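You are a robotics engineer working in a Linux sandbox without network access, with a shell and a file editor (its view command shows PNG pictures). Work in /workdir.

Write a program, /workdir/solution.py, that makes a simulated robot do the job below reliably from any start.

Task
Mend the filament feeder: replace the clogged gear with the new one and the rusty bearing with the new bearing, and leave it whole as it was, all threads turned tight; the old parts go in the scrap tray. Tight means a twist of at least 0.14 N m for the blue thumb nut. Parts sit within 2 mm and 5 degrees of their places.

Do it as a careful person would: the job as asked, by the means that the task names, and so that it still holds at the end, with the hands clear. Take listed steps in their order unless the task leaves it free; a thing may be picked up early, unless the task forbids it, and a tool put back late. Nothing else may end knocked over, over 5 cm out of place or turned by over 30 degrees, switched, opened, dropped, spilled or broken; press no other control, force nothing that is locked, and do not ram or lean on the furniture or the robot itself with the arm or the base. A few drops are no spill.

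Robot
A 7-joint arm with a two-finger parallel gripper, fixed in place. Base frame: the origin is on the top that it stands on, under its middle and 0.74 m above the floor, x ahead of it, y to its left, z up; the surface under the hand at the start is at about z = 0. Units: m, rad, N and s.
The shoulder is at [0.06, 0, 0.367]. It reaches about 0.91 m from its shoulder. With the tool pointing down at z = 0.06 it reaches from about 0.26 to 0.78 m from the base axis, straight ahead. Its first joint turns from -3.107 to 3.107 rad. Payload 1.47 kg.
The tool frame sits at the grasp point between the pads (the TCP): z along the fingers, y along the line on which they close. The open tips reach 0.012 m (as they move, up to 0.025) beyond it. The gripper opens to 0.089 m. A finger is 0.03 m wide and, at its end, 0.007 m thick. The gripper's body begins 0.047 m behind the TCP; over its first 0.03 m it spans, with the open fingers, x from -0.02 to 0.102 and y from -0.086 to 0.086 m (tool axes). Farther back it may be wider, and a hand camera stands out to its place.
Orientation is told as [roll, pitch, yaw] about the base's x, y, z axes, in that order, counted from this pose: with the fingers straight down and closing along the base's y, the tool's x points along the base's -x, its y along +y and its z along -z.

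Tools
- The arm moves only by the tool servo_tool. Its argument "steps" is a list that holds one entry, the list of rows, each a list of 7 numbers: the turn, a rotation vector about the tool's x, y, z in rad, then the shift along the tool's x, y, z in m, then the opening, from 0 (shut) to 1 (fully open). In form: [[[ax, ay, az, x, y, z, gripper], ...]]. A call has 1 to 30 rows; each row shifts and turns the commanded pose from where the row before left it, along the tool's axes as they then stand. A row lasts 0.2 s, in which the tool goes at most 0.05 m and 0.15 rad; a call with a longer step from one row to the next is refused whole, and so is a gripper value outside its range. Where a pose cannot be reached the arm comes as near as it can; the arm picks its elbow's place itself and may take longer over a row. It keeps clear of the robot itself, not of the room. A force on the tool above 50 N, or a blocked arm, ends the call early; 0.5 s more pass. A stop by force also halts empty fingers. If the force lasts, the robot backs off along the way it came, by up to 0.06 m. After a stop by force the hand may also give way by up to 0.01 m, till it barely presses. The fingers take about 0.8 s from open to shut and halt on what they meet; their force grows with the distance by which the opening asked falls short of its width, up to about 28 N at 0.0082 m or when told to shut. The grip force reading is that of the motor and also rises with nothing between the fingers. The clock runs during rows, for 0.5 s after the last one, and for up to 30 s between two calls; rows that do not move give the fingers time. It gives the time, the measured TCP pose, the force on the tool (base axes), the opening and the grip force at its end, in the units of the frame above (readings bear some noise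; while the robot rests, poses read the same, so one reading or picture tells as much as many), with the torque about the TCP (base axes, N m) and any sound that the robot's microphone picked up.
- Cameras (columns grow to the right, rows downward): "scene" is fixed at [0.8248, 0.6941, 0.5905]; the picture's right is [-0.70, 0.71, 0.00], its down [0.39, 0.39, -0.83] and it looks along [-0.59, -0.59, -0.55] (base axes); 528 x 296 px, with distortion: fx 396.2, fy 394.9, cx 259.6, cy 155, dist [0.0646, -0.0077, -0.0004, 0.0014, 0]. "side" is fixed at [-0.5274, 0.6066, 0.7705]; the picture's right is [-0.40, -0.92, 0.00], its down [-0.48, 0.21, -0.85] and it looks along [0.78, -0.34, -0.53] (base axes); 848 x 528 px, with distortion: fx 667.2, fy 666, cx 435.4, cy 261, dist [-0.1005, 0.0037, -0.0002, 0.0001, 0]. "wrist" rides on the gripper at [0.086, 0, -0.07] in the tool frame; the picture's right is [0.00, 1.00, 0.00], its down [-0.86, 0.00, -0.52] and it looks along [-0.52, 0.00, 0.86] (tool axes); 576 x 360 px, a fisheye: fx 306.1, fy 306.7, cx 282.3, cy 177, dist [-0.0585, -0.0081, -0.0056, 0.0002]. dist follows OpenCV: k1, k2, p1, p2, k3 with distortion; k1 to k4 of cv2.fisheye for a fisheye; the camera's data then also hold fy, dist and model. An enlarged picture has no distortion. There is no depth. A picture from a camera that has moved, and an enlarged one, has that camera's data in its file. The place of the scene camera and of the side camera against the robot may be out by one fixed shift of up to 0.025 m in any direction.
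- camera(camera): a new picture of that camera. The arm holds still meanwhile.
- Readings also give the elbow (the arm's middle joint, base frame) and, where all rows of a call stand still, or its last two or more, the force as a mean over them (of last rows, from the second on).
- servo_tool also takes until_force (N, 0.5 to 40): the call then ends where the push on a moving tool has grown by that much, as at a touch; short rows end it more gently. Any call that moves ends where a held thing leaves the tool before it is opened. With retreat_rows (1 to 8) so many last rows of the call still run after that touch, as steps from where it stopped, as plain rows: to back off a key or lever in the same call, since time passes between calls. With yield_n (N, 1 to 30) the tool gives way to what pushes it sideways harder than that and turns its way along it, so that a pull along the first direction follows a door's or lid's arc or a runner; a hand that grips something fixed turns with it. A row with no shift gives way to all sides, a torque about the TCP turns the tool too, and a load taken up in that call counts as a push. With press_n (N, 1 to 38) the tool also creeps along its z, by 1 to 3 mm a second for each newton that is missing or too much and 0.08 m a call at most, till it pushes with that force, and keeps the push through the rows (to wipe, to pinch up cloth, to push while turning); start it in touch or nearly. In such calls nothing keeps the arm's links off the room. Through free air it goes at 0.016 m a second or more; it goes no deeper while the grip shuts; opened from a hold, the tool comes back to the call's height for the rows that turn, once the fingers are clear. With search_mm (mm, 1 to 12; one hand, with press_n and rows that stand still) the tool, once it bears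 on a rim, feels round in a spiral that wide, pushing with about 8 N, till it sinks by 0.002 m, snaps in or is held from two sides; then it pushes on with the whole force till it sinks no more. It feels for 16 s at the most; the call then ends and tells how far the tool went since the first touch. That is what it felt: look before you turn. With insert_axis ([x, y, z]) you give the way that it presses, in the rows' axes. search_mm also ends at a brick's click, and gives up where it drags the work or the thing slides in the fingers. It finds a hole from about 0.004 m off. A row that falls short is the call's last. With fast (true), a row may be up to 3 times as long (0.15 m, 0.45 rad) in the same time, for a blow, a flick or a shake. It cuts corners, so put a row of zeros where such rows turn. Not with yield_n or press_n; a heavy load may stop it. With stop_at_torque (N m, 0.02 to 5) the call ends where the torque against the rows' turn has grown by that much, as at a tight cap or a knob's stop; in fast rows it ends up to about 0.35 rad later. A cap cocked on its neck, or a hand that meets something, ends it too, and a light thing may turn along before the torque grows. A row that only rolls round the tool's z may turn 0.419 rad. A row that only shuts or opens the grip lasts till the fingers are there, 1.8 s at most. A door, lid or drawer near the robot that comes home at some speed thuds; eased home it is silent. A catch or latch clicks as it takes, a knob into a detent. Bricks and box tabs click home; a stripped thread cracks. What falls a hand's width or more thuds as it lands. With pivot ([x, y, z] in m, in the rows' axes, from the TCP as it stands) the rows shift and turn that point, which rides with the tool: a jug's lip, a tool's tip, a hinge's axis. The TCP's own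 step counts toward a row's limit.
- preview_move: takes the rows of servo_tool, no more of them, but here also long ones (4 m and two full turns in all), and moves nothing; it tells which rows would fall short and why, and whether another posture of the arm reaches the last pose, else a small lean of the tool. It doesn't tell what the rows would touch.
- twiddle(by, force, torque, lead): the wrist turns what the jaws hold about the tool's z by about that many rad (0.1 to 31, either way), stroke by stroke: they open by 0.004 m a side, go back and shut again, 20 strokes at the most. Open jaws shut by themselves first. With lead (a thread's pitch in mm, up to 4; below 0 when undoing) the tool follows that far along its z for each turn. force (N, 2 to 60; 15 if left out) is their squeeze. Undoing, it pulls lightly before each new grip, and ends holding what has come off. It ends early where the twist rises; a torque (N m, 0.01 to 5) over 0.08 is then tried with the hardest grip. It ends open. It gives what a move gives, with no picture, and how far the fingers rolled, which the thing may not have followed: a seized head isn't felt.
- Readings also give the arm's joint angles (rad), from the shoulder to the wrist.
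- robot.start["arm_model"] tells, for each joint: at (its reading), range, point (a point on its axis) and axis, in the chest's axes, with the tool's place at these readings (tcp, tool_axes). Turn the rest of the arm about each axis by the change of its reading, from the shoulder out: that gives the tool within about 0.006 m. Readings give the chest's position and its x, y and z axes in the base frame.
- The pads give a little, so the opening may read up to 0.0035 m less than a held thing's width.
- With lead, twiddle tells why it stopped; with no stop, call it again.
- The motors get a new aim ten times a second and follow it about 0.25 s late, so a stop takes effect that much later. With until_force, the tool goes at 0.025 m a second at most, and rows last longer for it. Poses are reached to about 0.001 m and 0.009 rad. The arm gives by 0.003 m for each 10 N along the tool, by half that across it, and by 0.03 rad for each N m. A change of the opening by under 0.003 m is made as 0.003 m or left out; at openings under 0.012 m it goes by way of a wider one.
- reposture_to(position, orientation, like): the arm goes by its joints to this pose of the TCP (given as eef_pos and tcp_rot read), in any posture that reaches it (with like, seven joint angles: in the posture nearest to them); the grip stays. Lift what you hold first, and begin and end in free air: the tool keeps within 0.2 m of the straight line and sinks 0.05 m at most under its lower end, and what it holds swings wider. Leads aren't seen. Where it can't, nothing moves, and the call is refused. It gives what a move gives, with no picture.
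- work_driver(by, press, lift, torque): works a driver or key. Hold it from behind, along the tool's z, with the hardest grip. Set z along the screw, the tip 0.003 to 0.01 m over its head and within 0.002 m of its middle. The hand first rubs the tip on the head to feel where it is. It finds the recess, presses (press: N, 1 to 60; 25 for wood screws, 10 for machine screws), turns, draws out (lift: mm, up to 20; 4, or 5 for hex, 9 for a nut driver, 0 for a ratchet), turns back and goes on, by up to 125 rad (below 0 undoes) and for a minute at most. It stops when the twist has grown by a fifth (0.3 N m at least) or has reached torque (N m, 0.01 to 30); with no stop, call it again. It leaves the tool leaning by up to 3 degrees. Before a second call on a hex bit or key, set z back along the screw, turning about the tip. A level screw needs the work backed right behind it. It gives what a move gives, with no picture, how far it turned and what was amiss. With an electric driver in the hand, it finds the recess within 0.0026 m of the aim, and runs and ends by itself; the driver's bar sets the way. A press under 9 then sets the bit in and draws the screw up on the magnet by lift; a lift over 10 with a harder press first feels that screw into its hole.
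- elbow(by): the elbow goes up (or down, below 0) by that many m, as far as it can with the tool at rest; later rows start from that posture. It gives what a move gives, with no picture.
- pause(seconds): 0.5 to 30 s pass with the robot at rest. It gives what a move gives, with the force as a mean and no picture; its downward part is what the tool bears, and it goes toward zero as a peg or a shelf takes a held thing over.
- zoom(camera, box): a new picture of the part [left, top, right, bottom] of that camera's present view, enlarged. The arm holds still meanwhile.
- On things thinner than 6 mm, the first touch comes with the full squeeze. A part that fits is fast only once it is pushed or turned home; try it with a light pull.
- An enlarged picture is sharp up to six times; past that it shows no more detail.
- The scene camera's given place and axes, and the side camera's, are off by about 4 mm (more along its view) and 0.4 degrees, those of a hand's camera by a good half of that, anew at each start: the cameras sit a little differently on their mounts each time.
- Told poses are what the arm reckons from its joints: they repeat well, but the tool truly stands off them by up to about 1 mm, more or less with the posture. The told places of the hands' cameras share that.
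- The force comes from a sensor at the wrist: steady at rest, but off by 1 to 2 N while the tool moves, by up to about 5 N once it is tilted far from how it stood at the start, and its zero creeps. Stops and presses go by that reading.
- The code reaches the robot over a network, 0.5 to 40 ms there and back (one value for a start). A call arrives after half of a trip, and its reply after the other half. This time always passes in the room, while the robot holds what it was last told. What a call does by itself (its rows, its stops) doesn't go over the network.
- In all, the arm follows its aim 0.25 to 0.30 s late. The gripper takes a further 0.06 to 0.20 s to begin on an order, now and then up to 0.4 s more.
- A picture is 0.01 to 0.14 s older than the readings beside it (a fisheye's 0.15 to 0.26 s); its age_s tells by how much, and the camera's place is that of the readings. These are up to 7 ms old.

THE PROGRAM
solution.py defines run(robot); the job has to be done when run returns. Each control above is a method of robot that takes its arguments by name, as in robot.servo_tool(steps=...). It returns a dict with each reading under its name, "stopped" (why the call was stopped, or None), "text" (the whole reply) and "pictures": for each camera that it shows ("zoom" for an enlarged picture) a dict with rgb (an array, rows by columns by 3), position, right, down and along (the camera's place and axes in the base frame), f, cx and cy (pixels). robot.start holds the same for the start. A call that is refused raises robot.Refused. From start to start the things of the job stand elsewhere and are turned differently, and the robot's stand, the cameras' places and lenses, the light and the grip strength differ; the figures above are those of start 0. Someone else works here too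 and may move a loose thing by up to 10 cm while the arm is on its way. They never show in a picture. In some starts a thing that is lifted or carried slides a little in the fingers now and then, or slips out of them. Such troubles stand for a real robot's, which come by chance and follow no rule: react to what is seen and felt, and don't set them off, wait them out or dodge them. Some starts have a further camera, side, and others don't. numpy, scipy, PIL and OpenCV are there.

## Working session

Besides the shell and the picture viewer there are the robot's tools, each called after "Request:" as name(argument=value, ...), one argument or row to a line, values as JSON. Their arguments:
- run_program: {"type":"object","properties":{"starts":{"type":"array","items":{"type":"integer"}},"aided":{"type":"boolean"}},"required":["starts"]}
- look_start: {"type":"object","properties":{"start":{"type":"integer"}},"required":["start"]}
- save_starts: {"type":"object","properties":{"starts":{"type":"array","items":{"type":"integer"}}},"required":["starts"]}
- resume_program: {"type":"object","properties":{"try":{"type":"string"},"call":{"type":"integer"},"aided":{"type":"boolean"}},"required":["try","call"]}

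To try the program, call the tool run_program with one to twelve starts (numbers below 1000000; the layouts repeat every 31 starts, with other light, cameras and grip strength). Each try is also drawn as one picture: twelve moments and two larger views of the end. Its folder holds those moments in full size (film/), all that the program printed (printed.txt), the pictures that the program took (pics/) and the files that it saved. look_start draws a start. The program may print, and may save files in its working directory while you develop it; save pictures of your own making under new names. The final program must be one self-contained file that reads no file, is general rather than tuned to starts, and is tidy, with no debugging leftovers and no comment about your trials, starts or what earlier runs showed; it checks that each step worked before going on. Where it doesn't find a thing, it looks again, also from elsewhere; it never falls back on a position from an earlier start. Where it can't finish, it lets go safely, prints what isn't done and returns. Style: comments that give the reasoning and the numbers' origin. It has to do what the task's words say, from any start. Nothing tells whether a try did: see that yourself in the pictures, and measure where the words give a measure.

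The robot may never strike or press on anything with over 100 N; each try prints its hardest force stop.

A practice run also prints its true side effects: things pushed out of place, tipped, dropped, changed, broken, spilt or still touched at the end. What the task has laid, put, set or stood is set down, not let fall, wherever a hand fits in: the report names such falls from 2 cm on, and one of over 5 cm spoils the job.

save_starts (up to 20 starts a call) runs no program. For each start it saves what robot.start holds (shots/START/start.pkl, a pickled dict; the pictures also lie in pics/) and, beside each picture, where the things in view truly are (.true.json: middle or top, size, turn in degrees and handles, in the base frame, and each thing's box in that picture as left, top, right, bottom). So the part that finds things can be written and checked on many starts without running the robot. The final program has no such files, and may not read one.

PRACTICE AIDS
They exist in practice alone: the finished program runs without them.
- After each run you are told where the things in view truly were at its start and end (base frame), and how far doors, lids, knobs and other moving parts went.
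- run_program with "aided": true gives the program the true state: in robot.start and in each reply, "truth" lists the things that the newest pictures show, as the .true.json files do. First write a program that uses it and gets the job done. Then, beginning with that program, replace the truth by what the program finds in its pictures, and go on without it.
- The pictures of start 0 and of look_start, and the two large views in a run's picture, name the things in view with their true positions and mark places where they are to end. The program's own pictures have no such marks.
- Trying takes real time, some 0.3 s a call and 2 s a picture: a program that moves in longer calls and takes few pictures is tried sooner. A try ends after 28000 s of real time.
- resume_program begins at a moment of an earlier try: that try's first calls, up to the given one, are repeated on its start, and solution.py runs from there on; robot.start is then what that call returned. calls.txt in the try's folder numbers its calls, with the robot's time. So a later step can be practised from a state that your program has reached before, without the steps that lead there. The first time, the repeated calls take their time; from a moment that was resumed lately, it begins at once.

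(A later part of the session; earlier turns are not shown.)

```bash
cd /workdir && cat src/f_job.py
```

```text
# ---------------------------------------------------------------------------------------------
# The job
# ---------------------------------------------------------------------------------------------

ATTEMPTS = 8                # for one step; standing a fallen part up uses up to three of them
THREAD_LEAD = 1 * MM / (2 * np.pi)
THREAD_LENGTH = 6 * MM      # a nut slides down its stud till it is that far from its seat
STROKE = 4.0                # one turning stroke, half of it to either side of the wrist's middle
TIGHT = 0.22                # N m: the 0.14 asked for, plus the sensor's noise and the thread's settling
HOME_PUSH = 36              # N: push fits go home with 35 N at the most


class Job:
    def __init__(self, robot):
        self.arm = Arm(robot)
        self.eyes = Eyes(robot, self.arm)
        self.refused = robot.Refused
        self.scene = None
        self.knob, self.cover, self.old_gear = (Thing(kind, 0, True) for kind in (KNOB, COVER, OLD_GEAR))
        self.nuts = [Thing(NUT, x, True) for x in (-STUD_X, STUD_X)]
        self.old_bearing = Thing(OLD_BEARING, PIN_X, True)
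        self.new_gear, self.new_bearing = Thing(NEW_GEAR), Thing(NEW_BEARING, PIN_X)
        self.tray = Thing(TRAY)
        self.failed_grips = []

    def steps(self):
        """The bearing leaves no room for the fingers at the gear: it goes out first and in last."""
        yield "find the feeder", self.find_feeder
        for thing in (self.new_gear, self.new_bearing, self.tray):
            yield f"find the {thing.kind.name}", partial(self.eyes.find, thing)
        for part in (self.knob, *self.nuts, self.cover):
            yield f"take off the {part.kind.name}", partial(self.lay_aside, part)
        yield "find the rusty bearing", self.find_bearing_side
        for part in (self.old_bearing, self.old_gear):
            yield f"put the {part.kind.name} in the scrap tray", partial(self.scrap, part)
        for part in (self.new_gear, self.new_bearing, self.cover, *self.nuts, self.knob):
            yield f"fit the {part.kind.name}", partial(self.mount, part)
        for part in (self.old_bearing, self.old_gear):
            yield f"see that the {part.kind.name} is still in the tray", partial(self.scrap, part)

    def attempt(self, step):
        self.failed_grips = []
        for _ in range(ATTEMPTS):
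            try:
                self.withdraw()
                return step()
            except (Retry, self.refused) as trouble:
                print(f"Again: {trouble}.")
        raise GiveUp(f"it failed {ATTEMPTS} times")

    def withdraw(self):
        """Get the hand up and clear, letting go of whatever it was not meant to carry."""
        if not self.arm.held and self.arm.opening == 0:
            self.arm.open(self.arm.reading["opening"] + 8 * MM)
        self.arm.rise()

    def let_go(self):
        """Leave the bench safe: what is held goes down on the table, and the hand goes up."""
        with contextlib.suppress(GiveUp):
            self.attempt(lambda: self.arm.held and self.put_on_table())

    # Finding -----------------------------------------------------------------------------------

    def find_feeder(self):
        things = [self.knob, *self.nuts, self.cover, self.old_gear, self.old_bearing,
                  self.new_gear, self.new_bearing, self.tray]
        self.scene = self.eyes.scene = Scene(self.eyes.measure_feeder(), things)

    def find_bearing_side(self):
        """Closed, the feeder looks the same from both ends. Open, the rust shows which is which."""
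        feeder = self.scene.feeder
        outer_ring = circle(9.75 * MM, FOOT_HEIGHT[OLD_BEARING] + OLD_BEARING.height)
        for viewpoint in self.eyes.viewpoints(feeder.at([0, 0, PIN_TOP]), self.old_bearing):
            self.eyes.go(viewpoint)
            view = self.eyes.zoom(feeder.at([0, 0, PIN_TOP]), 45 * MM)
            ahead, behind = (view.sample(view.mask(RUST), feeder.moved(x=x).at(outer_ring)).mean()
                             for x in (PIN_X, -PIN_X))
            if abs(ahead - behind) > 0.35:
                self.scene.feeder = feeder if ahead > behind else feeder.turned(z=np.pi)
                self.old_bearing.pose = self.scene.seat(self.old_bearing)
                return
        raise Retry("the rusty bearing does not show")

    # Taking ------------------------------------------------------------------------------------

    def over_seat(self, part):
        """The hand over a part's post: closing across the feeder, where the other posts leave
        room; for a nut, with the wrist in the middle of its range."""
        seat = self.scene.seat(part)
        middle = from_polar(*bearing_of(seat.p), TRAVEL_HEIGHT)
        return middle if part.kind is NUT else middle.turned(z=wrap(middle.yaw - seat.yaw, np.pi))

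    def take(self, part):
        """Get the part into the fingers from wherever it is."""
        if self.arm.held is part:
            return
        if not part.fitted:
            self.eyes.find(part)
            offset = part.pose.p - self.scene.seat(part).p
            part.fitted = length(offset[:2]) < 3 * MM and part.pose.tilt < 0.2
        (self.take_off if part.fitted else self.pick_up)(part)
        part.fitted = False
        self.arm.rise()

    def take_off(self, part):
        arm, kind = self.arm, part.kind
        # Over the cover, turning fingers need more room; the tight bearing needs all of the pads.
        tips = FOOT_HEIGHT[kind] + {NUT: 3 * MM, OLD_BEARING: -0.5 * MM}.get(kind, TIP_GAP)
        hand = self.over_seat(part).at_height(tips + tip_reach(kind.width))
        arm.open(kind.width + 12 * MM)
        arm.travel(hand)
        part.fitted = False     # till the fingers have found it; otherwise the eyes must
        arm.lower(hand)
        if not arm.shut_on(kind.width):
            raise Retry(f"the {kind.name} is not on its post")
        part.fitted = True
        middle = self.scene.seat(part).p[2]
        if kind is NUT:
            depth = self.unscrew() - middle - THREAD_LENGTH
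        else:
            depth = arm.measured.p[2] - middle
        arm.hold(part, 0, depth)
        if kind in (OLD_BEARING, NEW_BEARING):
            arm.wiggle(-8 * MM)
        if kind in (OLD_BEARING, NEW_BEARING, KNOB):
            arm.wiggle(-9 * MM)
        # Slowly while it is on the post, so that it cannot cock and jam.
        arm.move(arm.pose.at_height(max(arm.pose.p[2], POST_TOP + depth + kind.height / 2) + 2 * MM),
                 3 * MM)

    def pick_up(self, part):
        arm, kind = self.arm, part.kind
        options = [(cost + 0.6 * sum(length(rotvec(pose.R.T @ failed.R)) < 0.3
                                     and length(pose.p - failed.p) < 4 * MM
                                     for failed in self.failed_grips), pose, opening)
                   for cost, pose, opening in grips(kind, part.pose)]
        hand, opening = self.scene.choose(options, part, part.pose.p)
        self.failed_grips.append(hand)      # till it has worked
        arm.travel(hand.moved(z=-RUN_UP))
        arm.open(opening)
        arm.lower(hand.moved(z=-RUN_UP))
        if not self.eyes.still_there(part):
            raise Retry(f"the {kind.name} is no longer where it was")
        arm.lower(hand, 2 * MM)
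        if not arm.shut_on(kind.width):
            raise Retry(f"the fingers missed the {kind.name}")
        self.failed_grips.pop()
        grip = arm.measured.inverse() @ part.pose
        arm.hold(part, grip.p[0], grip.p[2], np.arctan2(grip.R[0, 2], -grip.R[2, 2]))

    # Putting down ------------------------------------------------------------------------------

    def set_down(self, hand, opening):
        """Lower the held thing till it bears, near the height expected, and let it go."""
        arm, thing = self.arm, self.arm.held
        slack = 12 * MM     # an unseen slide makes it touch early, by less than its height
        arm.lower(hand.at_height(hand.p[2] + slack))
        if not arm.move(Pose(arm.pose.p - (slack + 6 * MM) * UP, hand.R), 1 * MM, until_force=2.5):
            raise Retry(f"nothing bears the {thing.kind.name}")
        self.scene.put(thing, arm.measured @ arm.grip)
        arm.move(Pose(arm.pose.p + 0.3 * MM * UP, hand.R))     # so that the pads do not drag it
        arm.open(opening)
        arm.rise()

    def put_on_table(self):
        """Stand the held thing on bare table near the feeder, with room for the fingers round it."""
        arm, scene, thing = self.arm, self.scene, self.arm.held

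        def spare():
            scene.update(self.eyes.view())
            return scene.depth(scene.bare) - thing.kind.length / 2

        pitch, _ = way_down(thing.kind, arm.lean)
        arm.rest()
        room, radius = spare(), bearing_of(scene.cells)[1]
        cost = 2 * length(scene.cells - scene.feeder.p) + 30 * np.maximum(0, 40 * MM - room)
        usable = np.flatnonzero((room > 15 * MM) & (0.29 + 0.2 * max(pitch, 0) < radius) & (radius < 0.62))
        spots = [(cost[i], scene.cells[i]) for i in usable[np.argsort(cost[usable])][:900:15]]
        hand, opening = scene.choose(set_downs(thing.kind, arm.grip, pitch, spots, 0.0),
                                     thing, scene.feeder.p)
        arm.travel(hand)
        if spare()[scene.cell(hand.at(arm.grip.p))] < 8 * MM:
            raise Retry("the spot on the table is no longer free")
        self.set_down(hand, opening)

    def lay_aside(self, part):
        self.take(part)
        self.put_on_table()

    def shows_in_tray(self, part):
        """Whether the part lies where it was put, with the tray's red floor round it."""
        place = part.pose.p
        floor = circle(17 * MM, TRAY_FLOOR) + place * [1, 1, 0]
        core = circle(4 * MM) + place
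        for viewpoint in self.eyes.viewpoints(place, part)[:2]:
            self.eyes.go(viewpoint)
            view = self.eyes.zoom(place, 35 * MM)
            if view.share(RED, floor) > 0.6 > view.share(RED, core):
                return True
        return False

    def scrap(self, part):
        """See to it that an old part lies in the tray."""
        arm, tray = self.arm, self.tray
        loose = not part.fitted and arm.held is not part
        if loose and self.shows_in_tray(part):
            return
        self.eyes.find(tray)
        if loose:
            self.eyes.find(part)
            if (abs(tray.pose.local(part.pose.p)) < TRAY.size / 2).all():
                return
        self.take(part)
        # Clear of the walls, and of the middle, so that there is room for the next part as well.
        spots = [(5 * abs(y) + 5 * abs(abs(x) - 20 * MM), tray.pose.at([x, y, 0]))
                 for x in np.linspace(-45, 45, 13) * MM for y in np.linspace(-30, 30, 9) * MM]
        hand, opening = self.scene.choose(set_downs(part.kind, arm.grip, 0.0, spots, TRAY_FLOOR),
                                          part, tray.pose.p)
        arm.travel(hand)
        spot = hand.moved(*arm.grip.p).at_height(TRAY_FLOOR).p
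        if self.eyes.zoom(spot, 25 * MM).share(RED, spot + circle(13 * MM)) < 0.75:
            raise Retry("the tray is no longer where it was")
        self.set_down(hand, opening)
        if not self.shows_in_tray(part):
            raise Retry(f"the {part.kind.name} does not show in the tray")

    # Fitting -----------------------------------------------------------------------------------

    def mount(self, part):
        arm, kind = self.arm, part.kind
        if arm.held:        # after a mishap it may sit anyhow in the fingers: take it anew
            self.put_on_table()
        self.take(part)
        if not fit_to_mount(kind, arm.grip.p[0], arm.grip.p[2], arm.lean):
            raise Retry(f"the {kind.name} needs a straighter grip")
        arm.sounds.clear()
        self.slide_on(part)
        part.fitted, part.pose = True, self.scene.seat(part)
        if kind is NUT:
            self.screw_down()
        if kind is NEW_BEARING:
            arm.wiggle(0, press_n=12)       # the pads slip from about 16 N on
        arm.open(kind.width + 10 * MM)
        self.press_home(part)
        arm.rise()

    def slide_on(self, part):
        """Bring the held part down its post as far as it slides, feeling for the bore if need be."""
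        arm, kind = self.arm, part.kind
        # The thread, the press fit and the knob's catch begin that far above the seat.
        rest = FOOT_HEIGHT[kind] + {NUT: THREAD_LENGTH, NEW_BEARING: 10 * MM, KNOB: 1 * MM}.get(kind, 0)
        way = (PIN_TOP if kind is NEW_BEARING else POST_TOP) - rest
        x, _, foot = arm.grip.at([0, 0, -kind.height / 2])

        def short():
            """A part that has slid in the fingers stops early too, but not by as much."""
            return arm.measured.p[2] - foot - rest > min(0.42 * way, 10 * MM)

        hand = self.over_seat(part).moved(x=-x).at_height(rest + way + foot + 3 * MM)
        arm.travel(hand)
        arm.lower(hand, 3 * MM)
        touched = arm.feel(way + 7 * MM, 6)
        if short():
            arm.follow([arm.pose] * 3, press_n=6, search_mm=5)
        if short() or not touched:
            raise Retry(f"the {kind.name} does not go on its post")

    def press_home(self, part):
        """Feel the part's top with the fingertips, push it home if it is a push fit, and check
        its height. The pads alone cannot push that hard."""
        arm, kind = self.arm, part.kind
        opening = min(14 * MM, kind.width - 5 * MM)     # astride the post
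        home = FOOT_HEIGHT[kind] + kind.height + tip_reach(opening)
        hand, start = self.over_seat(part), 8 * MM
        if kind is NEW_BEARING:     # it may still stand 10 mm high; keep the fingers off the gear
            hand, start = Pose(hand.p + 2 * MM * self.scene.feeder.R[:, 0], hand.R), 12 * MM
        arm.move(arm.pose.at_height(home + start + 6 * MM), 8 * MM)
        arm.open(opening)
        arm.lower(hand.at_height(home + start))
        touched = arm.feel(start + 4 * MM, 3)
        if touched and kind in (NEW_BEARING, KNOB):
            arm.follow([arm.pose] * 10, press_n=HOME_PUSH)
        if not touched or abs(arm.measured.p[2] - home) > 1.5 * MM:
            raise Retry(f"the {kind.name} is not down on its seat")
        if kind is KNOB and not any(arm.sounds):
            raise Retry("the knob has not snapped on")

    # Threads -----------------------------------------------------------------------------------

    def regrip_nut(self, hand, roll):
        """Let the nut go, and grip it again with the hand rolled from that pose by that angle."""
        arm = self.arm
        arm.open(NUT.width + 8 * MM)
        now = wrap(hand.yaw - arm.pose.yaw)
        arm.move(hand.turned(z=now))
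        arm.roll(roll - now)
        if not arm.shut_on(NUT.width):
            raise Retry("the thumb nut is not on its stud")

    def unscrew(self):
        """Undo the gripped nut till a light pull lifts it. Gives the hand's height at that moment."""
        arm, hand = self.arm, self.arm.pose
        lead = STROKE * THREAD_LEAD
        for risen in np.arange(0, 2 * THREAD_LENGTH, lead):
            self.regrip_nut(hand.moved(z=-min(risen, THREAD_LENGTH)), STROKE / 2)
            arm.roll(-STROKE, -lead)
            height = arm.measured.p[2]
            if risen + lead > THREAD_LENGTH and not arm.feel(-4 * MM, 4):
                return height
        raise Retry("the thumb nut does not come off")

    def screw_down(self):
        """Run the nut down its thread, stroke by stroke, till it is tight."""
        arm = self.arm
        seated = from_polar(*bearing_of(self.scene.seat(arm.held).p),
                            FOOT_HEIGHT[NUT] + 3 * MM + tip_reach(NUT.width))
        arm.roll(STROKE / 2, STROKE / 2 * THREAD_LEAD)      # the thread takes it before it is let go
        arm.open(NUT.width + 8 * MM)
        left = THREAD_LENGTH - STROKE / 2 * THREAD_LEAD
        for _ in range(20):     # twice the strokes that the thread is long
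            hand = seated.moved(z=-max(left, 0))
            self.regrip_nut(hand, -STROKE / 2)
            # Half speed near the seat, where the stop by torque has to act in time.
            stopped = arm.roll(STROKE, STROKE * THREAD_LEAD, 0.41 if left > 1.3 * MM else 0.2,
                               stop_at_torque=0.12)
            left -= (wrap(hand.yaw - arm.pose.yaw) + STROKE / 2) * THREAD_LEAD
            if stopped and self.tighten(seated.moved(z=-max(left, 0))):
                return
        raise Retry("the thumb nut does not get tight")

    def tighten(self, hand):
        """Turn the nut on by small steps and read the twist at rest. Tells whether it is tight.

        On its seat the twist grows by about 0.05 N m a step. If it does not, the nut is not there
        yet; if it stays just short of the aim, the pads are slipping on a nut that is tight.
        """
        arm = self.arm
        self.regrip_nut(hand, -0.5)
        arm.open(NUT.width + 8 * MM)
        zero = arm.twist()
        arm.shut_on(NUT.width)
        best = 0.0
        for step in range(20):
            arm.roll(0.04)
            twist = arm.reading["moment"][2] - zero
            if twist > 0.75 * TIGHT:
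                best = max(best, arm.twist() - zero)
            if best >= TIGHT or (step >= 4 and twist < 0.05):
                break
        return best > 0.75 * TIGHT


def run(robot):
    job = Job(robot)
    steps = list(job.steps())
    for index, (_, step) in enumerate(steps):
        try:
            job.attempt(step)
        except GiveUp as reason:
            job.let_go()
            print(f"Stopped, as {reason}. Not done: {'; '.join(name for name, _ in steps[index:])}.")
            return
    print("The feeder is mended and the old parts are in the scrap tray.")
```

```bash
cd /workdir && cat src/c_arm.py
```

```text
# ---------------------------------------------------------------------------------------------
# The arm
# ---------------------------------------------------------------------------------------------

# Link sizes as the robot's arm model gives them; both long links have a kink at the elbow.
SHOULDER = np.array([0.06, 0.0, 0.367])
UPPER_ARM, UPPER_KINK = np.hypot(0.293, 0.0525), np.arctan2(0.0525, 0.293)
FOREARM, FORE_KINK = np.hypot(0.3425, 0.0775), np.arctan2(0.0775, 0.3425)
WRIST_BACK, WRIST_ASIDE = 0.247, 0.076

FINGERS_DOWN = np.diag([1.0, -1.0, -1.0])       # tool axes with the hand camera towards +x
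ZERO_ORIENTATION = np.diag([-1.0, 1.0, -1.0])   # tool axes where roll, pitch and yaw read zero
FULL_OPENING = 89 * MM
PAD_HALF_WIDTH, PAD_THICKNESS = 15 * MM, 7 * MM
HAND_BOXES = [(-22, 22, -48, 48, -75, -41), (0, 102, -15, 15, -110, -60),            # body, camera
              (-50, 50, -50, 50, -170, -75), (-125, 125, -125, 125, -300, -170)]    # wrist, joints
TRAVEL_HEIGHT = 0.145       # the fingertips then pass 28 mm over the knob


def tip_reach(opening):
    """How far the fingertips stand beyond the TCP; they move on an arc."""
    return np.interp(opening / MM, [0, 14, 22, 36, 45, 60, 89],
                     [24.2, 25.0, 25.1, 24.4, 23.5, 20.9, 12.1]) * MM


def finger_boxes(least, most):
    """The room that the fingers take up, in the tool frame, at openings from least to most."""
    tips, inner, outer = tip_reach(least) / MM, least / 2 / MM, most / 2 / MM
    boxes = []
    # Pad, finger and links: half width, thickness, and from where to where above the tips.
    for half, thick, low, high in [(15, 7, 0, 40), (9, 13, 7, 40), (10, 20, 40, 47),
                                   (10, 33, 47, 56), (10, 50, 56, 100)]:
        boxes += [(-half, half, inner, outer + thick, tips - high, tips - low),
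                  (-half, half, -outer - thick, -inner, tips - high, tips - low)]
    return boxes


def bearing_of(point):
    """Azimuth and distance of a point round the shoulder's axis."""
    x, y, _ = np.transpose(point - SHOULDER)
    return np.arctan2(y, x), np.hypot(x, y)


def from_polar(azimuth, radius, z, pitch=0.0, bank=0.0, roll=0.0):
    """A tool pose as the arm sees it: pitch points the fingers outward, and at zero roll the
    camera is on the outer side and the last joint in the middle of its range."""
    heading = turn(z=azimuth)
    lean = Rotation.from_euler("YXZ", [-pitch, -bank, -roll]).as_matrix()
    return Pose([*(SHOULDER + radius * heading[:, 0])[:2], z], heading @ lean @ FINGERS_DOWN)


def to_polar(pose):
    azimuth, radius = bearing_of(pose.p)
    lean = Rotation.from_matrix(turn(z=-azimuth) @ pose.R @ FINGERS_DOWN).as_euler("YXZ")
    return np.array([azimuth, radius, pose.p[2], *-lean])


def arm_triangle(pose):
    """With the elbow up: how far the wrist is from the shoulder, how far the elbow is ahead of
    the vertical (an angle), and the angle between the two long links."""
    inward = pose.R[:, :2] @ (pose.R[:, :2].T @ ((SHOULDER - pose.p) * [1, 1, 0]))
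    wrist = pose.at([0, 0, -WRIST_BACK]) + WRIST_ASIDE * inward / length(inward) - SHOULDER
    span = length(wrist)
    at_shoulder, at_elbow = np.arccos(np.clip(
        [(UPPER_ARM ** 2 + span ** 2 - FOREARM ** 2) / (2 * UPPER_ARM * span),
         (UPPER_ARM ** 2 + FOREARM ** 2 - span ** 2) / (2 * UPPER_ARM * FOREARM)], -1, 1))
    return span, np.arctan2(length(wrist[:2]), wrist[2]) - at_shoulder, at_elbow


def strain(pose):
    """A cost for how ill a pose suits the arm; infinite where it is out of reach."""
    span, ahead, _ = arm_triangle(pose)
    _, radius, _, pitch, bank, roll = to_polar(pose)
    behind = -UPPER_ARM * np.sin(ahead)     # a wall may stand close behind the shoulder
    if span > UPPER_ARM + FOREARM - 10 * MM or radius < 0.205 or behind > 0.125 or abs(roll) > 2.3:
        return np.inf
    return 0.03 * roll ** 2 + 0.3 * pitch ** 2 + 0.6 * bank ** 2 + 10 * max(0, behind - 0.04)


class Arm:
    """Moves the tool and keeps the commanded pose, from which the robot's rows count."""

    def __init__(self, robot):
        self.robot = robot
        self.reading = robot.start
        self.pose = self.measured
        self.opening = FULL_OPENING     # as asked for; zero while it holds something
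        self.sounds = []
        self.held = None                # the thing in the fingers ...
        self.grip = None                # ... and its pose in the tool frame

    @property
    def measured(self):
        orientation = Rotation.from_euler("xyz", self.reading["tcp_rot"]).as_matrix()
        return Pose(self.reading["eef_pos"], orientation @ ZERO_ORIENTATION)

    def spans(self, width):
        """Whether the fingers stand as they do on a thing that wide; the pads give by 3.5 mm."""
        return -3.5 * MM < self.reading["opening"] - width < 1.5 * MM

    def follow(self, path, **options):
        """Go through the poses, one to a row. Tells whether a touch or twist ended it early."""
        for first in range(0, len(path), 30):
            poses = [self.pose] + path[first:first + 30]
            rows = [np.r_[rotvec(a.R.T @ b.R), a.local(b.p), self.opening / FULL_OPENING].round(8)
                    for a, b in zip(poses, poses[1:])]
            self.reading = self.robot.servo_tool(steps=[np.array(rows).tolist()], **options)
            self.sounds.append(self.reading.get("heard"))
            self.pose = poses[-1]
            stopped = self.reading["stopped"]
            if stopped and "as was asked" in stopped:       # it halts on the rows' line
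                way = (poses[-1].p - poses[0].p) / length(poses[-1].p - poses[0].p)
                self.pose = Pose(poses[0].p + way * (way @ (self.measured.p - poses[0].p)),
                                 self.pose.R)
            elif stopped or "press_n" in options:
                self.pose = self.measured
            if self.held and not self.spans(self.held.kind.width):
                lost, self.held = self.held, None
                lost.pose = (self.pose @ self.grip).at_height(lost.kind.height / 2)
                lost.fitted = False
                raise Retry(f"the {lost.kind.name} left the fingers")
            if stopped and ("limit" in stopped or "blocked" in stopped):
                raise Retry(stopped)
            if stopped:
                return True
        return False

    def move(self, goal, step=0.02, **options):
        """Go straight to the goal by steps of at most that length, each of 0.2 s."""
        start = self.pose
        shift, twist = goal.p - start.p, rotvec(start.R.T @ goal.R)
        count = int(max(length(shift) / step, length(twist) / 0.14)) + 1
        return self.follow([Pose(start.p + shift * share, start.R @ turn(*twist * share))
                            for share in np.arange(1, count + 1) / count], **options)

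    def feel(self, distance, force, step=1 * MM):
        """Go along the fingers till they meet that force. Tells whether they did.

        A stop acts a row late, and the arm is stiff by 3 N for each mm: hence the short rows.
        """
        return self.move(self.pose.moved(z=distance), step, until_force=force)

    def lower(self, goal, step=4 * MM):
        """Go to a pose that should be free, ready to stop, and take up the joints' play there."""
        if self.move(goal, step, until_force=5):
            raise Retry("something is in the way of the hand")
        self.rest()
        for _ in range(4):
            error = goal.p - self.measured.p
            if length(error) > 6 * MM:
                raise Retry("the arm falls short")
            if length(error) > 0.5 * MM:    # a full correction would overshoot
                self.follow([Pose(self.pose.p + 0.6 * error, goal.R)] * 2)

    def rest(self):
        """Stand for 0.7 s: the arm catches up, and the next picture is not an older one."""
        self.follow([self.pose])

    def rise(self):
        """Draw back along the fingers, then go straight up to the height of travel."""
        if self.pose.p[2] > TRAVEL_HEIGHT - 2 * MM:
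            return
        if self.pose.tilt > 0.05:
            self.move(self.pose.moved(z=-30 * MM), 6 * MM)
        self.move(self.pose.at_height(TRAVEL_HEIGHT), 10 * MM if self.held else 20 * MM)
        # Where the robot has shifted its aim by itself in a contact, that shows in free air.
        if length(self.measured.p - self.pose.p) > 2 * MM:
            self.rest()
            self.pose = Pose(self.measured.p, self.pose.R)

    def travel(self, goal):
        """Go over everything to a pose at the height of travel or above, in an arc round the
        shoulder, so that the arm neither folds up nor rolls the wrist towards its limit."""
        self.rise()
        if abs(self.reading["joint angles"][2]) > 0.6:      # the elbow has crept off to one side
            azimuth, radius = bearing_of(self.pose.p)
            self.unfold(azimuth, min(radius, 0.66), max(self.pose.p[2], 0.16))
        start, end = to_polar(self.pose), to_polar(goal.at_height(max(goal.p[2], TRAVEL_HEIGHT)))

        def path(count):
            return [from_polar(*point) for point in np.linspace(start, end, count + 1)]

        probe = path(10)
        tenth = max(max(length(b.p - a.p) / 0.03, length(rotvec(a.R.T @ b.R)) / 0.14)
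                    for a, b in zip(probe, probe[1:]))
        poses = path(int(10 * tenth) + 1)
        self.follow(poses[1:] + poses[-1:] * 2)

    def unfold(self, azimuth, radius, z):
        """Take up the elbow-up posture, fingers down and camera outward, from any other."""
        goal = from_polar(azimuth, radius, z)
        self.move(self.pose.at_height(max(self.pose.p[2], z)))
        _, ahead, at_elbow = arm_triangle(goal)
        shoulder, elbow = ahead - UPPER_KINK, np.pi - at_elbow + UPPER_KINK + FORE_KINK
        joints = np.array([azimuth, shoulder, 0, elbow, 0, np.pi - shoulder - elbow, 0])
        self.reading = self.robot.reposture_to(
            position=goal.p.tolist(), orientation=[0, 0, float(wrap(azimuth + np.pi))],
            like=joints.tolist())
        self.pose = self.measured if self.reading["stopped"] else goal
        self.rest()

    def roll(self, angle, advance=0.0, step=0.41, **options):
        """Turn about the fingers' line and advance along it, as on a thread."""
        count = int(abs(angle) / step) + 1
        return self.follow([self.pose.moved(z=advance * share).turned(z=angle * share)
                            for share in np.arange(1, count + 1) / count], **options)

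    def wiggle(self, advance, **options):
        """Twist the held thing to and fro while it advances: the friction of a tight fit then
        acts mostly round the post, and little of it is left for the pads to pull or push against.

        At more than 0.2 rad a pad that holds the bearing would meet the gear.
        """
        bore = self.pose.moved(x=self.grip.p[0])
        angles = [0.2, 0.2, -0.2, -0.2] * 7 + [0, 0]
        self.follow([bore.turned(z=angle).moved(x=-self.grip.p[0], z=advance * (row + 1) / 30)
                     for row, angle in enumerate(angles)], **options)

    def open(self, opening):
        self.held = None
        opening = min(opening, FULL_OPENING)
        if opening != self.opening:
            self.opening = opening
            self.rest()

    def shut_on(self, width):
        """Shut with the whole force. Tells whether a thing of that width is in the fingers."""
        self.opening = 0.0
        self.rest()
        if not self.spans(width):       # the gripper is late now and then
            self.follow([self.pose] * 3)
        return self.spans(width)

    def hold(self, thing, x, z, lean=0.0):
        """Note a grip. The pads centre the thing and leave it free to lean only about their axis."""
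        self.held, self.grip = thing, Pose([x, 0, z], turn(y=-lean) @ FINGERS_DOWN)

    @property
    def lean(self):
        """How far the held thing's top leans from the fingers' line towards the camera."""
        return np.arctan2(self.grip.R[0, 2], -self.grip.R[2, 2])

    def twist(self):
        """The torque about the vertical, as a mean of three: a reading is noisy by 0.02 N m."""
        return np.mean([self.robot.pause(seconds=0.5)["moment"][2] for _ in range(3)])
```

```bash
cd /workdir && cat src/a_geom.py src/b_vision.py
```

```text
"""Mend the filament feeder: new gear and bearing in, the old ones into the scrap tray.

The feeder comes apart from the top (knob, thumb nuts, cover, bearing, gear) and goes together in
the reverse order. Things are found by their colour and measured by fitting their known shape to
their outlines in the hand camera's pictures. Each step is checked by sight or by touch and is
done again if it failed.

Units are m, rad, N and s. Sizes of the feeder and its parts are measures of the things
themselves; where they stand is always taken from the pictures.
"""
import contextlib
import itertools
from dataclasses import dataclass
from functools import partial

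import cv2
import numpy as np
from scipy import ndimage
from scipy.optimize import least_squares
from scipy.spatial.transform import Rotation

MM = 0.001
UP = np.array([0.0, 0.0, 1.0])


class Retry(Exception):
    """A step went wrong in a way that a fresh attempt can mend."""


class GiveUp(Exception):
    """The job cannot be finished."""


# ---------------------------------------------------------------------------------------------
# Geometry
# ---------------------------------------------------------------------------------------------

def turn(x=0.0, y=0.0, z=0.0):
    """The matrix of a rotation vector."""
    return Rotation.from_rotvec([x, y, z]).as_matrix()


def rotvec(matrix):
    return Rotation.from_matrix(matrix).as_rotvec()


def wrap(angle, period=2 * np.pi):
    return (angle + period / 2) % period - period / 2


def length(vector):
    return np.linalg.norm(vector, axis=-1)


class Pose:
    """A place p and axes R (as columns), in the base frame unless said otherwise."""

    def __init__(self, p, R=None):
        self.p = np.array(p, float)
        self.R = np.eye(3) if R is None else R

    def at(self, local):
        return self.p + np.asarray(local) @ self.R.T

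    def local(self, points):
        return (points - self.p) @ self.R

    def moved(self, x=0.0, y=0.0, z=0.0):
        """Shifted along its own axes."""
        return Pose(self.at([x, y, z]), self.R)

    def turned(self, x=0.0, y=0.0, z=0.0):
        """Turned about its own axes."""
        return Pose(self.p, self.R @ turn(x, y, z))

    def at_height(self, z):
        return Pose([*self.p[:2], z], self.R)

    def __matmul__(self, inner):
        return Pose(self.at(inner.p), self.R @ inner.R)

    def inverse(self):
        return Pose(-self.p @ self.R, self.R.T)

    @property
    def yaw(self):
        return np.arctan2(self.R[1, 0], self.R[0, 0])

    @property
    def tilt(self):
        """The angle between its z and the vertical line."""
        return np.arccos(min(1.0, abs(self.R[2, 2])))


BASE = Pose([0, 0, 0])


class Solid:
    """A body made of boxes, each given as (x from, x to, y from, y to, z from, z to) in mm."""

    def __init__(self, boxes):
        boxes = np.array(boxes, float) * MM
        self.low, self.high = boxes[:, 0::2], boxes[:, 1::2]

    def clearance(self, pose, points):
        """How near the nearest point comes; below zero where one is inside."""
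        local = pose.local(points)[:, None]
        return np.maximum(self.low - local, local - self.high).max(2).min(initial=1.0)

    def hides(self, pose, eye, points, margin=0.0):
        """For each point, whether the line of sight from the eye passes through or by a box."""
        start = pose.local(eye)
        ray = (pose.local(points) - start)[:, None] + 1e-12
        first, second = (self.low - margin - start) / ray, (self.high + margin - start) / ray
        enter, leave = np.minimum(first, second).max(2), np.maximum(first, second).min(2)
        return ((enter < leave) & (leave > 0) & (enter < 1)).any(1)

    def tops(self, spacing):
        """Points all over the upper faces: what a hand that comes from above can meet."""
        points = []
        for low, high in zip(self.low, self.high):
            x, y = (np.linspace(low[i], high[i], 2 + int((high[i] - low[i]) / spacing))
                    for i in range(2))
            points += itertools.product(x, y, high[2:])
        return np.array(points)


def rim(size, corner, z):
    """Points round a level rectangle with rounded corners."""
    half = np.array(size[:2]) / 2 - corner
    points = []
    for quarter, signs in enumerate([(1, 1), (-1, 1), (-1, -1), (1, -1)]):
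        angles = (quarter + np.linspace(0, 1, 13)) * np.pi / 2
        points += list(half * signs + corner * np.c_[np.cos(angles), np.sin(angles)])
    filled = np.vstack([np.linspace(a, b, 1 + int(length(b - a) / (4 * MM)), endpoint=False)
                        for a, b in zip(points, np.roll(points, -1, 0))])
    return np.c_[filled, np.full(len(filled), z)]


def circle(radius, z=0.0):
    return rim([2 * radius] * 2, radius, z)


# ---------------------------------------------------------------------------------------------
# The things of the job
# ---------------------------------------------------------------------------------------------

@dataclass(frozen=True)
class Colour:
    """Ranges of hue (degrees) and saturation, which shadow and exposure hardly change."""
    hue: tuple
    saturation: tuple
    polished: bool = False      # such metal may also mirror the lamp, or in a strip the table


# The limits lie about half way to the nearest other colour: red things have hue 3, the feeder's
# stand and rust 19, brass 41, the cover 46; the table (214) and the nuts (219) differ by their
# saturation, 0.3 against 0.67, as do rust and the stand, 0.55 against 0.8.
RED = Colour((-30, 12), (0.28, 1.0))
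RUST = Colour((11, 32), (0.25, 0.68))
YELLOW = Colour((26, 90), (0.25, 1.0))
BRASS = Colour((26, 90), (0.25, 1.0), polished=True)
DEEP_BLUE = Colour((205, 245), (0.48, 1.0))
TABLE = Colour((195, 235), (0.13, 0.54))
BENCH = Colour((90, 235), (0.13, 1.0))      # the table, or the green block for spares
BLACK = Colour((-180, 180), (0.0, 0.16))
BLUE = Colour((195, 240), (0.25, 1.0))      # a nut from afar, paled by blur
WARM = Colour((-60, 120), (0.0, 1.0))       # more red than blue


class Kind:
    """Shape (mm) and colour of a sort of thing; its frame is at its middle, z along its bore.

    Where only a ring on its faces has the colour, `ring` is that ring's outer diameter.
    """

    def __init__(self, name, colour, size, corner=None, ring=None, either_way_up=True):
        self.name, self.colour, self.either_way_up = name, colour, either_way_up
        self.size = np.array(size) * MM
        self.length, self.width, self.height = self.size
        self.round = corner is None
        corner = self.width / 2 if self.round else corner * MM
        self.body = np.vstack([rim(self.size, corner, side * self.height / 2) for side in (1, -1)])
        self.ring = ring and circle(ring * MM / 2, self.height / 2)
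        self.solid = Solid([np.outer(size, [-0.5, 0.5]).ravel()])
        self.span = ring * MM if ring else 2 * length(self.body).max()
        self.tolerance = 0.35 * MM + 0.01 * self.span       # the misfit of a true outline stays under it

    def coloured_points(self, pose, eye):
        """Points whose hull is the coloured patch seen from the eye."""
        if self.ring is None:
            return pose.at(self.body)
        return pose.at(self.ring * [1, 1, np.sign(pose.local(eye)[2])])


KNOB = Kind("hand knob", RED, (28, 28, 14), either_way_up=False)
NUT = Kind("thumb nut", DEEP_BLUE, (22, 22, 13))
NUT_BUSH = Kind("thumb nut", WARM, (22, 22, 13), ring=8.0)     # its brass bush, clear even in shade
COVER = Kind("cover", YELLOW, (110, 36, 9), corner=4)
OLD_BEARING = Kind("rusty bearing", RUST, (22, 22, 11))
OLD_GEAR = Kind("clogged gear", BLACK, (14, 14, 15))
NEW_BEARING = Kind("new bearing", RED, (22, 22, 11), ring=17.4)
NEW_GEAR = Kind("new gear", BRASS, (14, 14, 15))
TRAY = Kind("scrap tray", RED, (130, 100, 28), corner=10)
TRAY.solid = Solid([(-65, 65, -50, 50, -14, -11),                                 # floor, walls
                    (-65, 65, -50, -47, -14, 14), (-65, 65, 47, 50, -14, 14),
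                    (-65, -62, -50, 50, -14, 14), (62, 65, -50, 50, -14, 14)])
TRAY_FLOOR = 4 * MM

# The feeder's frame lies on the table under the shaft, with x along the cover.
STUD_X, PIN_X = 45 * MM, 20 * MM
POST_TOP, PIN_TOP, PLATE_TOP = 88 * MM, 65 * MM, 49 * MM
FOOT_HEIGHT = {KNOB: 78 * MM, NUT: 76 * MM, COVER: 67 * MM, OLD_BEARING: 51 * MM,
               NEW_BEARING: 51 * MM, OLD_GEAR: PLATE_TOP, NEW_GEAR: PLATE_TOP}
FEEDER = Solid([(-50, 50, -35, 35, 0, 5), (-72, 72, -12, 12, 0, 6),             # stand, tabs
                (-26, 26, -26, 26, 0, 20), (-21, 21, -21, 21, 0, 44),           # pocket, motor
                (-55, 55, -20, 20, 44, 49), (-3, 3, -3, 3, 49, 88),             # plate, shaft
                (-50, -40, -5, 5, 49, 88), (40, 50, -5, 5, 49, 88),             # studs
                (16, 24, -4, 4, 49, 65)])                                       # bearing pin
ROBOT_PLATE = Solid([(-145, 145, -125, 205, 70, 100)])      # the arm's mount, in the base frame


@dataclass(eq=False)
class Thing:
    kind: Kind
    seat_x: float = 0.0     # where along the feeder it belongs
    fitted: bool = False    # whether it is thought to be on its post
    pose: Pose = None       # where it was last seen or put


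# ---------------------------------------------------------------------------------------------
# Pictures
# ---------------------------------------------------------------------------------------------

class Camera:
    """A camera with x to the picture's right, y down and z along its view."""

    def __init__(self, picture):
        self.told = Pose(picture["position"],
                         np.c_[picture["right"], picture["down"], picture["along"]])
        self.pose = self.told
        self.focal = np.array([picture["f"], picture.get("fy", picture["f"])])
        self.centre = np.array([picture["cx"], picture["cy"]])
        self.size = np.array(picture["rgb"].shape[1::-1])
        # The fixed cameras only tell roughly where to go, so their slight distortion is ignored.
        self.fisheye = picture["dist"] if picture.get("model") == "fisheye" else None

    def correct(self, mount):
        """Allow for how the camera truly sits: a shift and a rotation vector in its own axes."""
        self.pose = self.told.moved(*mount[:3]).turned(*mount[3:])

    def project(self, points):
        local = self.pose.local(np.atleast_2d(points))
        if self.fisheye is None:
            scale = 1 / np.maximum(local[:, 2], MM)
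        else:
            radius = length(local[:, :2]) + 1e-9
            angle = np.minimum(np.arctan2(radius, local[:, 2]), 1.3)    # the model folds back later
            scale = angle * np.polyval([*self.fisheye[::-1], 1], angle ** 2) / radius
        return local[:, :2] * scale[:, None] * self.focal + self.centre

    def on_level(self, pixels, z):
        """Where the rays through pixels of a picture without distortion come to the height z."""
        flat = (np.atleast_2d(pixels) - self.centre) / self.focal
        rays = np.c_[flat, np.ones(len(flat))] @ self.pose.R.T
        return self.pose.p + rays * (z - self.pose.p[2]) / np.minimum(rays[:, 2:], -0.01)

    def inside(self, pixels):
        return ((pixels >= 0) & (pixels <= self.size - 1)).all(-1)

    def box_round(self, point, radius):
        """The square of the picture round a ball, no smaller than a sixfold zoom makes useful."""
        half = radius / length(point - self.pose.p) * self.focal[0]
        half = int(np.clip(half, self.size[0] / 12, self.size[1] / 2))
        middle = np.clip(self.project(point)[0], half, self.size - half).astype(int)
        return np.r_[middle - half, middle + half].tolist()


class View(Camera):
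    """A picture, with the solids (each with its pose) that may stand in the way of the view."""

    def __init__(self, picture, screens=()):
        super().__init__(picture)
        self.screens = screens
        smooth = cv2.GaussianBlur(picture["rgb"].astype(np.float32) / 255, (0, 0), 1.0)
        self.hue, self.saturation, self.value = cv2.split(cv2.cvtColor(smooth, cv2.COLOR_RGB2HSV))

    def mask(self, colour):
        (first, last), (least, most) = colour.hue, colour.saturation
        # Near black, grain alone makes up colours: ask for 3 % of full scale between channels.
        coloured = (self.saturation * self.value > 0.03) | (least == 0)
        mask = (((self.hue - first) % 360 <= last - first) & coloured
                & (self.saturation >= least) & (self.saturation <= most))
        if colour.polished:
            mask |= (self.value > np.median(self.value)) & (self.saturation < least) & ~self.mask(TABLE)
        return mask

    def sample(self, image, points):
        """The image's values where the points are seen, zero outside it."""
        pixels = self.project(points)
        column, row = np.clip(pixels.round().astype(int), 0, self.size - 1).T
        return image[row, column] * self.inside(pixels)

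    def sees(self, points, margin=0.0):
        seen = self.inside(self.project(points))
        for solid, pose in self.screens:
            seen &= ~solid.hides(pose, self.pose.p, points, margin)
        return seen

    def share(self, colour, points):
        """The share of the points that show a colour, of those that are in view."""
        shown = self.sample(self.mask(colour), points)[self.sees(points)]
        return shown.mean() if len(shown) else 0.0

    def outlines(self, kind, near, within):
        """The patches round a point with the colour and about the size of a kind, nearest first."""
        gap = kind.colour.polished * 4 * MM * self.focal[0] / length(near - self.pose.p)
        bridge = cv2.getStructuringElement(cv2.MORPH_ELLIPSE, (max(3, int(gap) | 1),) * 2)
        mask = cv2.morphologyEx(self.mask(kind.colour).astype(np.uint8), cv2.MORPH_CLOSE, bridge)
        found = []
        for contour in cv2.findContours(mask, cv2.RETR_LIST, cv2.CHAIN_APPROX_SIMPLE)[0]:
            if cv2.contourArea(contour, oriented=True) > -20:       # a hole or a speck
                continue
            centre, radius = cv2.minEnclosingCircle(contour)
            place = self.on_level(centre, near[2])[0]
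            span = 2 * radius * self.pose.local(place)[2] / self.focal[0]
            if 0.55 < span / kind.span < 1.9 and length(place - near) < within:
                found.append(Outline(self, contour[:, 0], place))
        return sorted(found, key=lambda outline: length(outline.place - near))


class Outline:
    """A patch's convex hull, kept as how far it reaches in each of a fan of directions.

    Glare, bores and shadows inside a thing leave its hull as it is.
    """
    ANGLES = np.linspace(0, 2 * np.pi, 48, endpoint=False)
    FAN = np.array([np.cos(ANGLES), np.sin(ANGLES)])

    def __init__(self, view, pixels, place):
        self.view, self.place = view, place
        reaches = pixels @ self.FAN
        self.reach = reaches.max(0) + 0.25      # the edge lies beyond the last pixel's middle
        # Where the patch ends at the picture's border or at a screen, the thing may go on.
        beyond = pixels[reaches.argmax(0)] + 4 * np.sign(self.FAN.T)
        self.cut = ~view.sees(view.on_level(beyond, place[2]))

    def misfit(self, kind, pose):
        """By how much (mm) such a thing at that pose would stand out, in each direction."""
        view = self.view
        pixels = view.project(kind.coloured_points(pose, view.pose.p))
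        gap = ((pixels @ self.FAN).max(0) - self.reach) * ~self.cut
        return gap * view.pose.local(self.place)[2] / view.focal[0] / MM


def fit(kind, outlines, start, freedom):
    """The pose near `start` that explains the outlines best, and the mean misfit that is left.

    freedom: the likely size of the shift (mm) along and the turn (degrees) about each of the
    start's axes; zero holds one fixed. The loss grows only linearly, so that a piece of outline
    spoilt by a reflection or a neighbour pulls little.
    """
    scale = np.array(freedom) * np.repeat([MM, np.pi / 180], 3)
    free = np.flatnonzero(scale)

    def pose_of(values):
        change = np.zeros(6)
        change[free] = values * scale[free]
        return start.moved(*change[:3]).turned(*change[3:])

    def misfits(values):
        pose = pose_of(values)
        return np.concatenate([outline.misfit(kind, pose) for outline in outlines])

    result = least_squares(lambda values: np.r_[misfits(values), 0.2 * values], np.zeros(len(free)),
                           loss="soft_l1", f_scale=0.2, ftol=1e-3, max_nfev=40)
    telling = sum((~outline.cut).sum() for outline in outlines)
    return pose_of(result.x), np.abs(misfits(result.x)).sum() / max(telling, 1) * MM


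def locate(kind, outlines):
    """The pose of a loose thing, standing, leaning or lying, and the mean misfit that is left."""
    def best(starts, freedom):
        return min((fit(kind, outlines, start, freedom) for start in starts), key=lambda r: r[1])

    spin = 0 if kind.round else 90
    middle = np.mean([outline.place for outline in outlines], 0)
    headings = [Pose([*middle[:2], kind.height / 2], turn(z=i * np.pi / 4)) for i in range(4)]
    standing, misfit = best(headings[:1] if kind.round else headings, (50, 50, 0, 0, 0, spin))
    if misfit < 0.1 * MM or kind is TRAY:
        return standing, misfit
    tipped = [start.turned(y=tilt) for start in headings for tilt in (-0.5, 0.5, np.pi / 2)]
    free, free_misfit = best([standing] + tipped * kind.round, (30, 30, 30, 60, 60, spin))
    # More freedom always fits a little better; it counts only where it fits much better.
    off_table = free.tilt > 0.1 or abs(free.p[2] - standing.p[2]) > 2.5 * MM
    return (free, free_misfit) if off_table and free_misfit < 0.6 * misfit else (standing, misfit)


FEEDER_SCORE = 0.2      # the feeder scores about 0.5, its picture on the leaflet about 0.1


def find_feeder(view):
    """How well the best place in a picture matches the closed feeder (0 to 1), and its pose.

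    The red knob has the yellow cover and then a blue nut on either side. The leaflet shows that
    pattern too, but only the real one has the table round it.
    """
    def patch(xs, ys, z):
        return np.array(list(itertools.product(xs, ys, [z]))) * MM

    red, yellow, blue = view.mask(RED), view.mask(YELLOW), view.mask(BLUE)
    cues = [(red, patch([-10, 0, 10], [-10, 0, 10], 85)),
            (view.mask(TABLE), patch([-70, -35, 0, 35, 70], [-60, 60], 0))]
    for side in ([1, 1, 1], [-1, 1, 1]):
        cues += [(yellow, side * patch([19, 24, 29], [-13, 0, 13], 74)),
                 (blue, side * patch([39, 51], [-6, 0, 6], 83))]

    # Any red pixel may be the knob's middle; one for each 3 mm is enough.
    places = view.on_level(np.argwhere(red)[:, ::-1], 85 * MM) * [1, 1, 0]
    places = np.unique((places / (3 * MM)).round(), axis=0) * 3 * MM
    best = 0.0, None
    for yaw in np.arange(0, np.pi, 0.06) if len(places) else ():
        score = np.ones(len(places))
        for mask, points in cues:
            spots = places[:, None] + points @ turn(z=yaw).T
            score *= view.sample(mask, spots.reshape(-1, 3)).reshape(len(places), -1).mean(1)
        if score.max() > best[0]:
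            best = score.max(), Pose(places[score.argmax()], turn(z=yaw))
    return best


def calibrate(views, feeder):
    """The feeder's pose and the error of the hand camera's mount, and the median misfit left.

    The views show the closed feeder with the hand rolled to different angles. A fault of the
    mount turns with the hand while the feeder stays, which tells the two apart.
    """
    def nut(pose, x):
        return pose.moved(x=x, z=FOOT_HEIGHT[NUT] + NUT.height / 2)

    sightings = [(x, outline) for view in views for x in (-STUD_X, STUD_X)
                 for outline in view.outlines(NUT_BUSH, feeder.at([x, 0, POST_TOP]), 15 * MM)[:1]]
    if len(sightings) < 1.5 * len(views):
        raise Retry("the feeder's nuts are not in view")

    # Likely sizes of the errors: the mount's as the camera is specified, the feeder's generous.
    scale = np.array([2.5 * MM] * 3 + [0.004] * 3 + [20 * MM, 20 * MM, 0.3])

    def state(values):
        mount, (x, y, yaw) = np.split(values * scale, [6])
        return feeder.moved(x, y).turned(z=yaw), mount

    def misfits(values):
        pose, mount = state(values)
        for view in views:
            view.correct(mount)
        return np.concatenate([outline.misfit(NUT_BUSH, nut(pose, x)) for x, outline in sightings])

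    result = least_squares(lambda values: np.r_[misfits(values), 0.5 * values], np.zeros(9),
                           loss="soft_l1", f_scale=0.2)
    return *state(result.x), np.median(np.abs(misfits(result.x))) * MM
```

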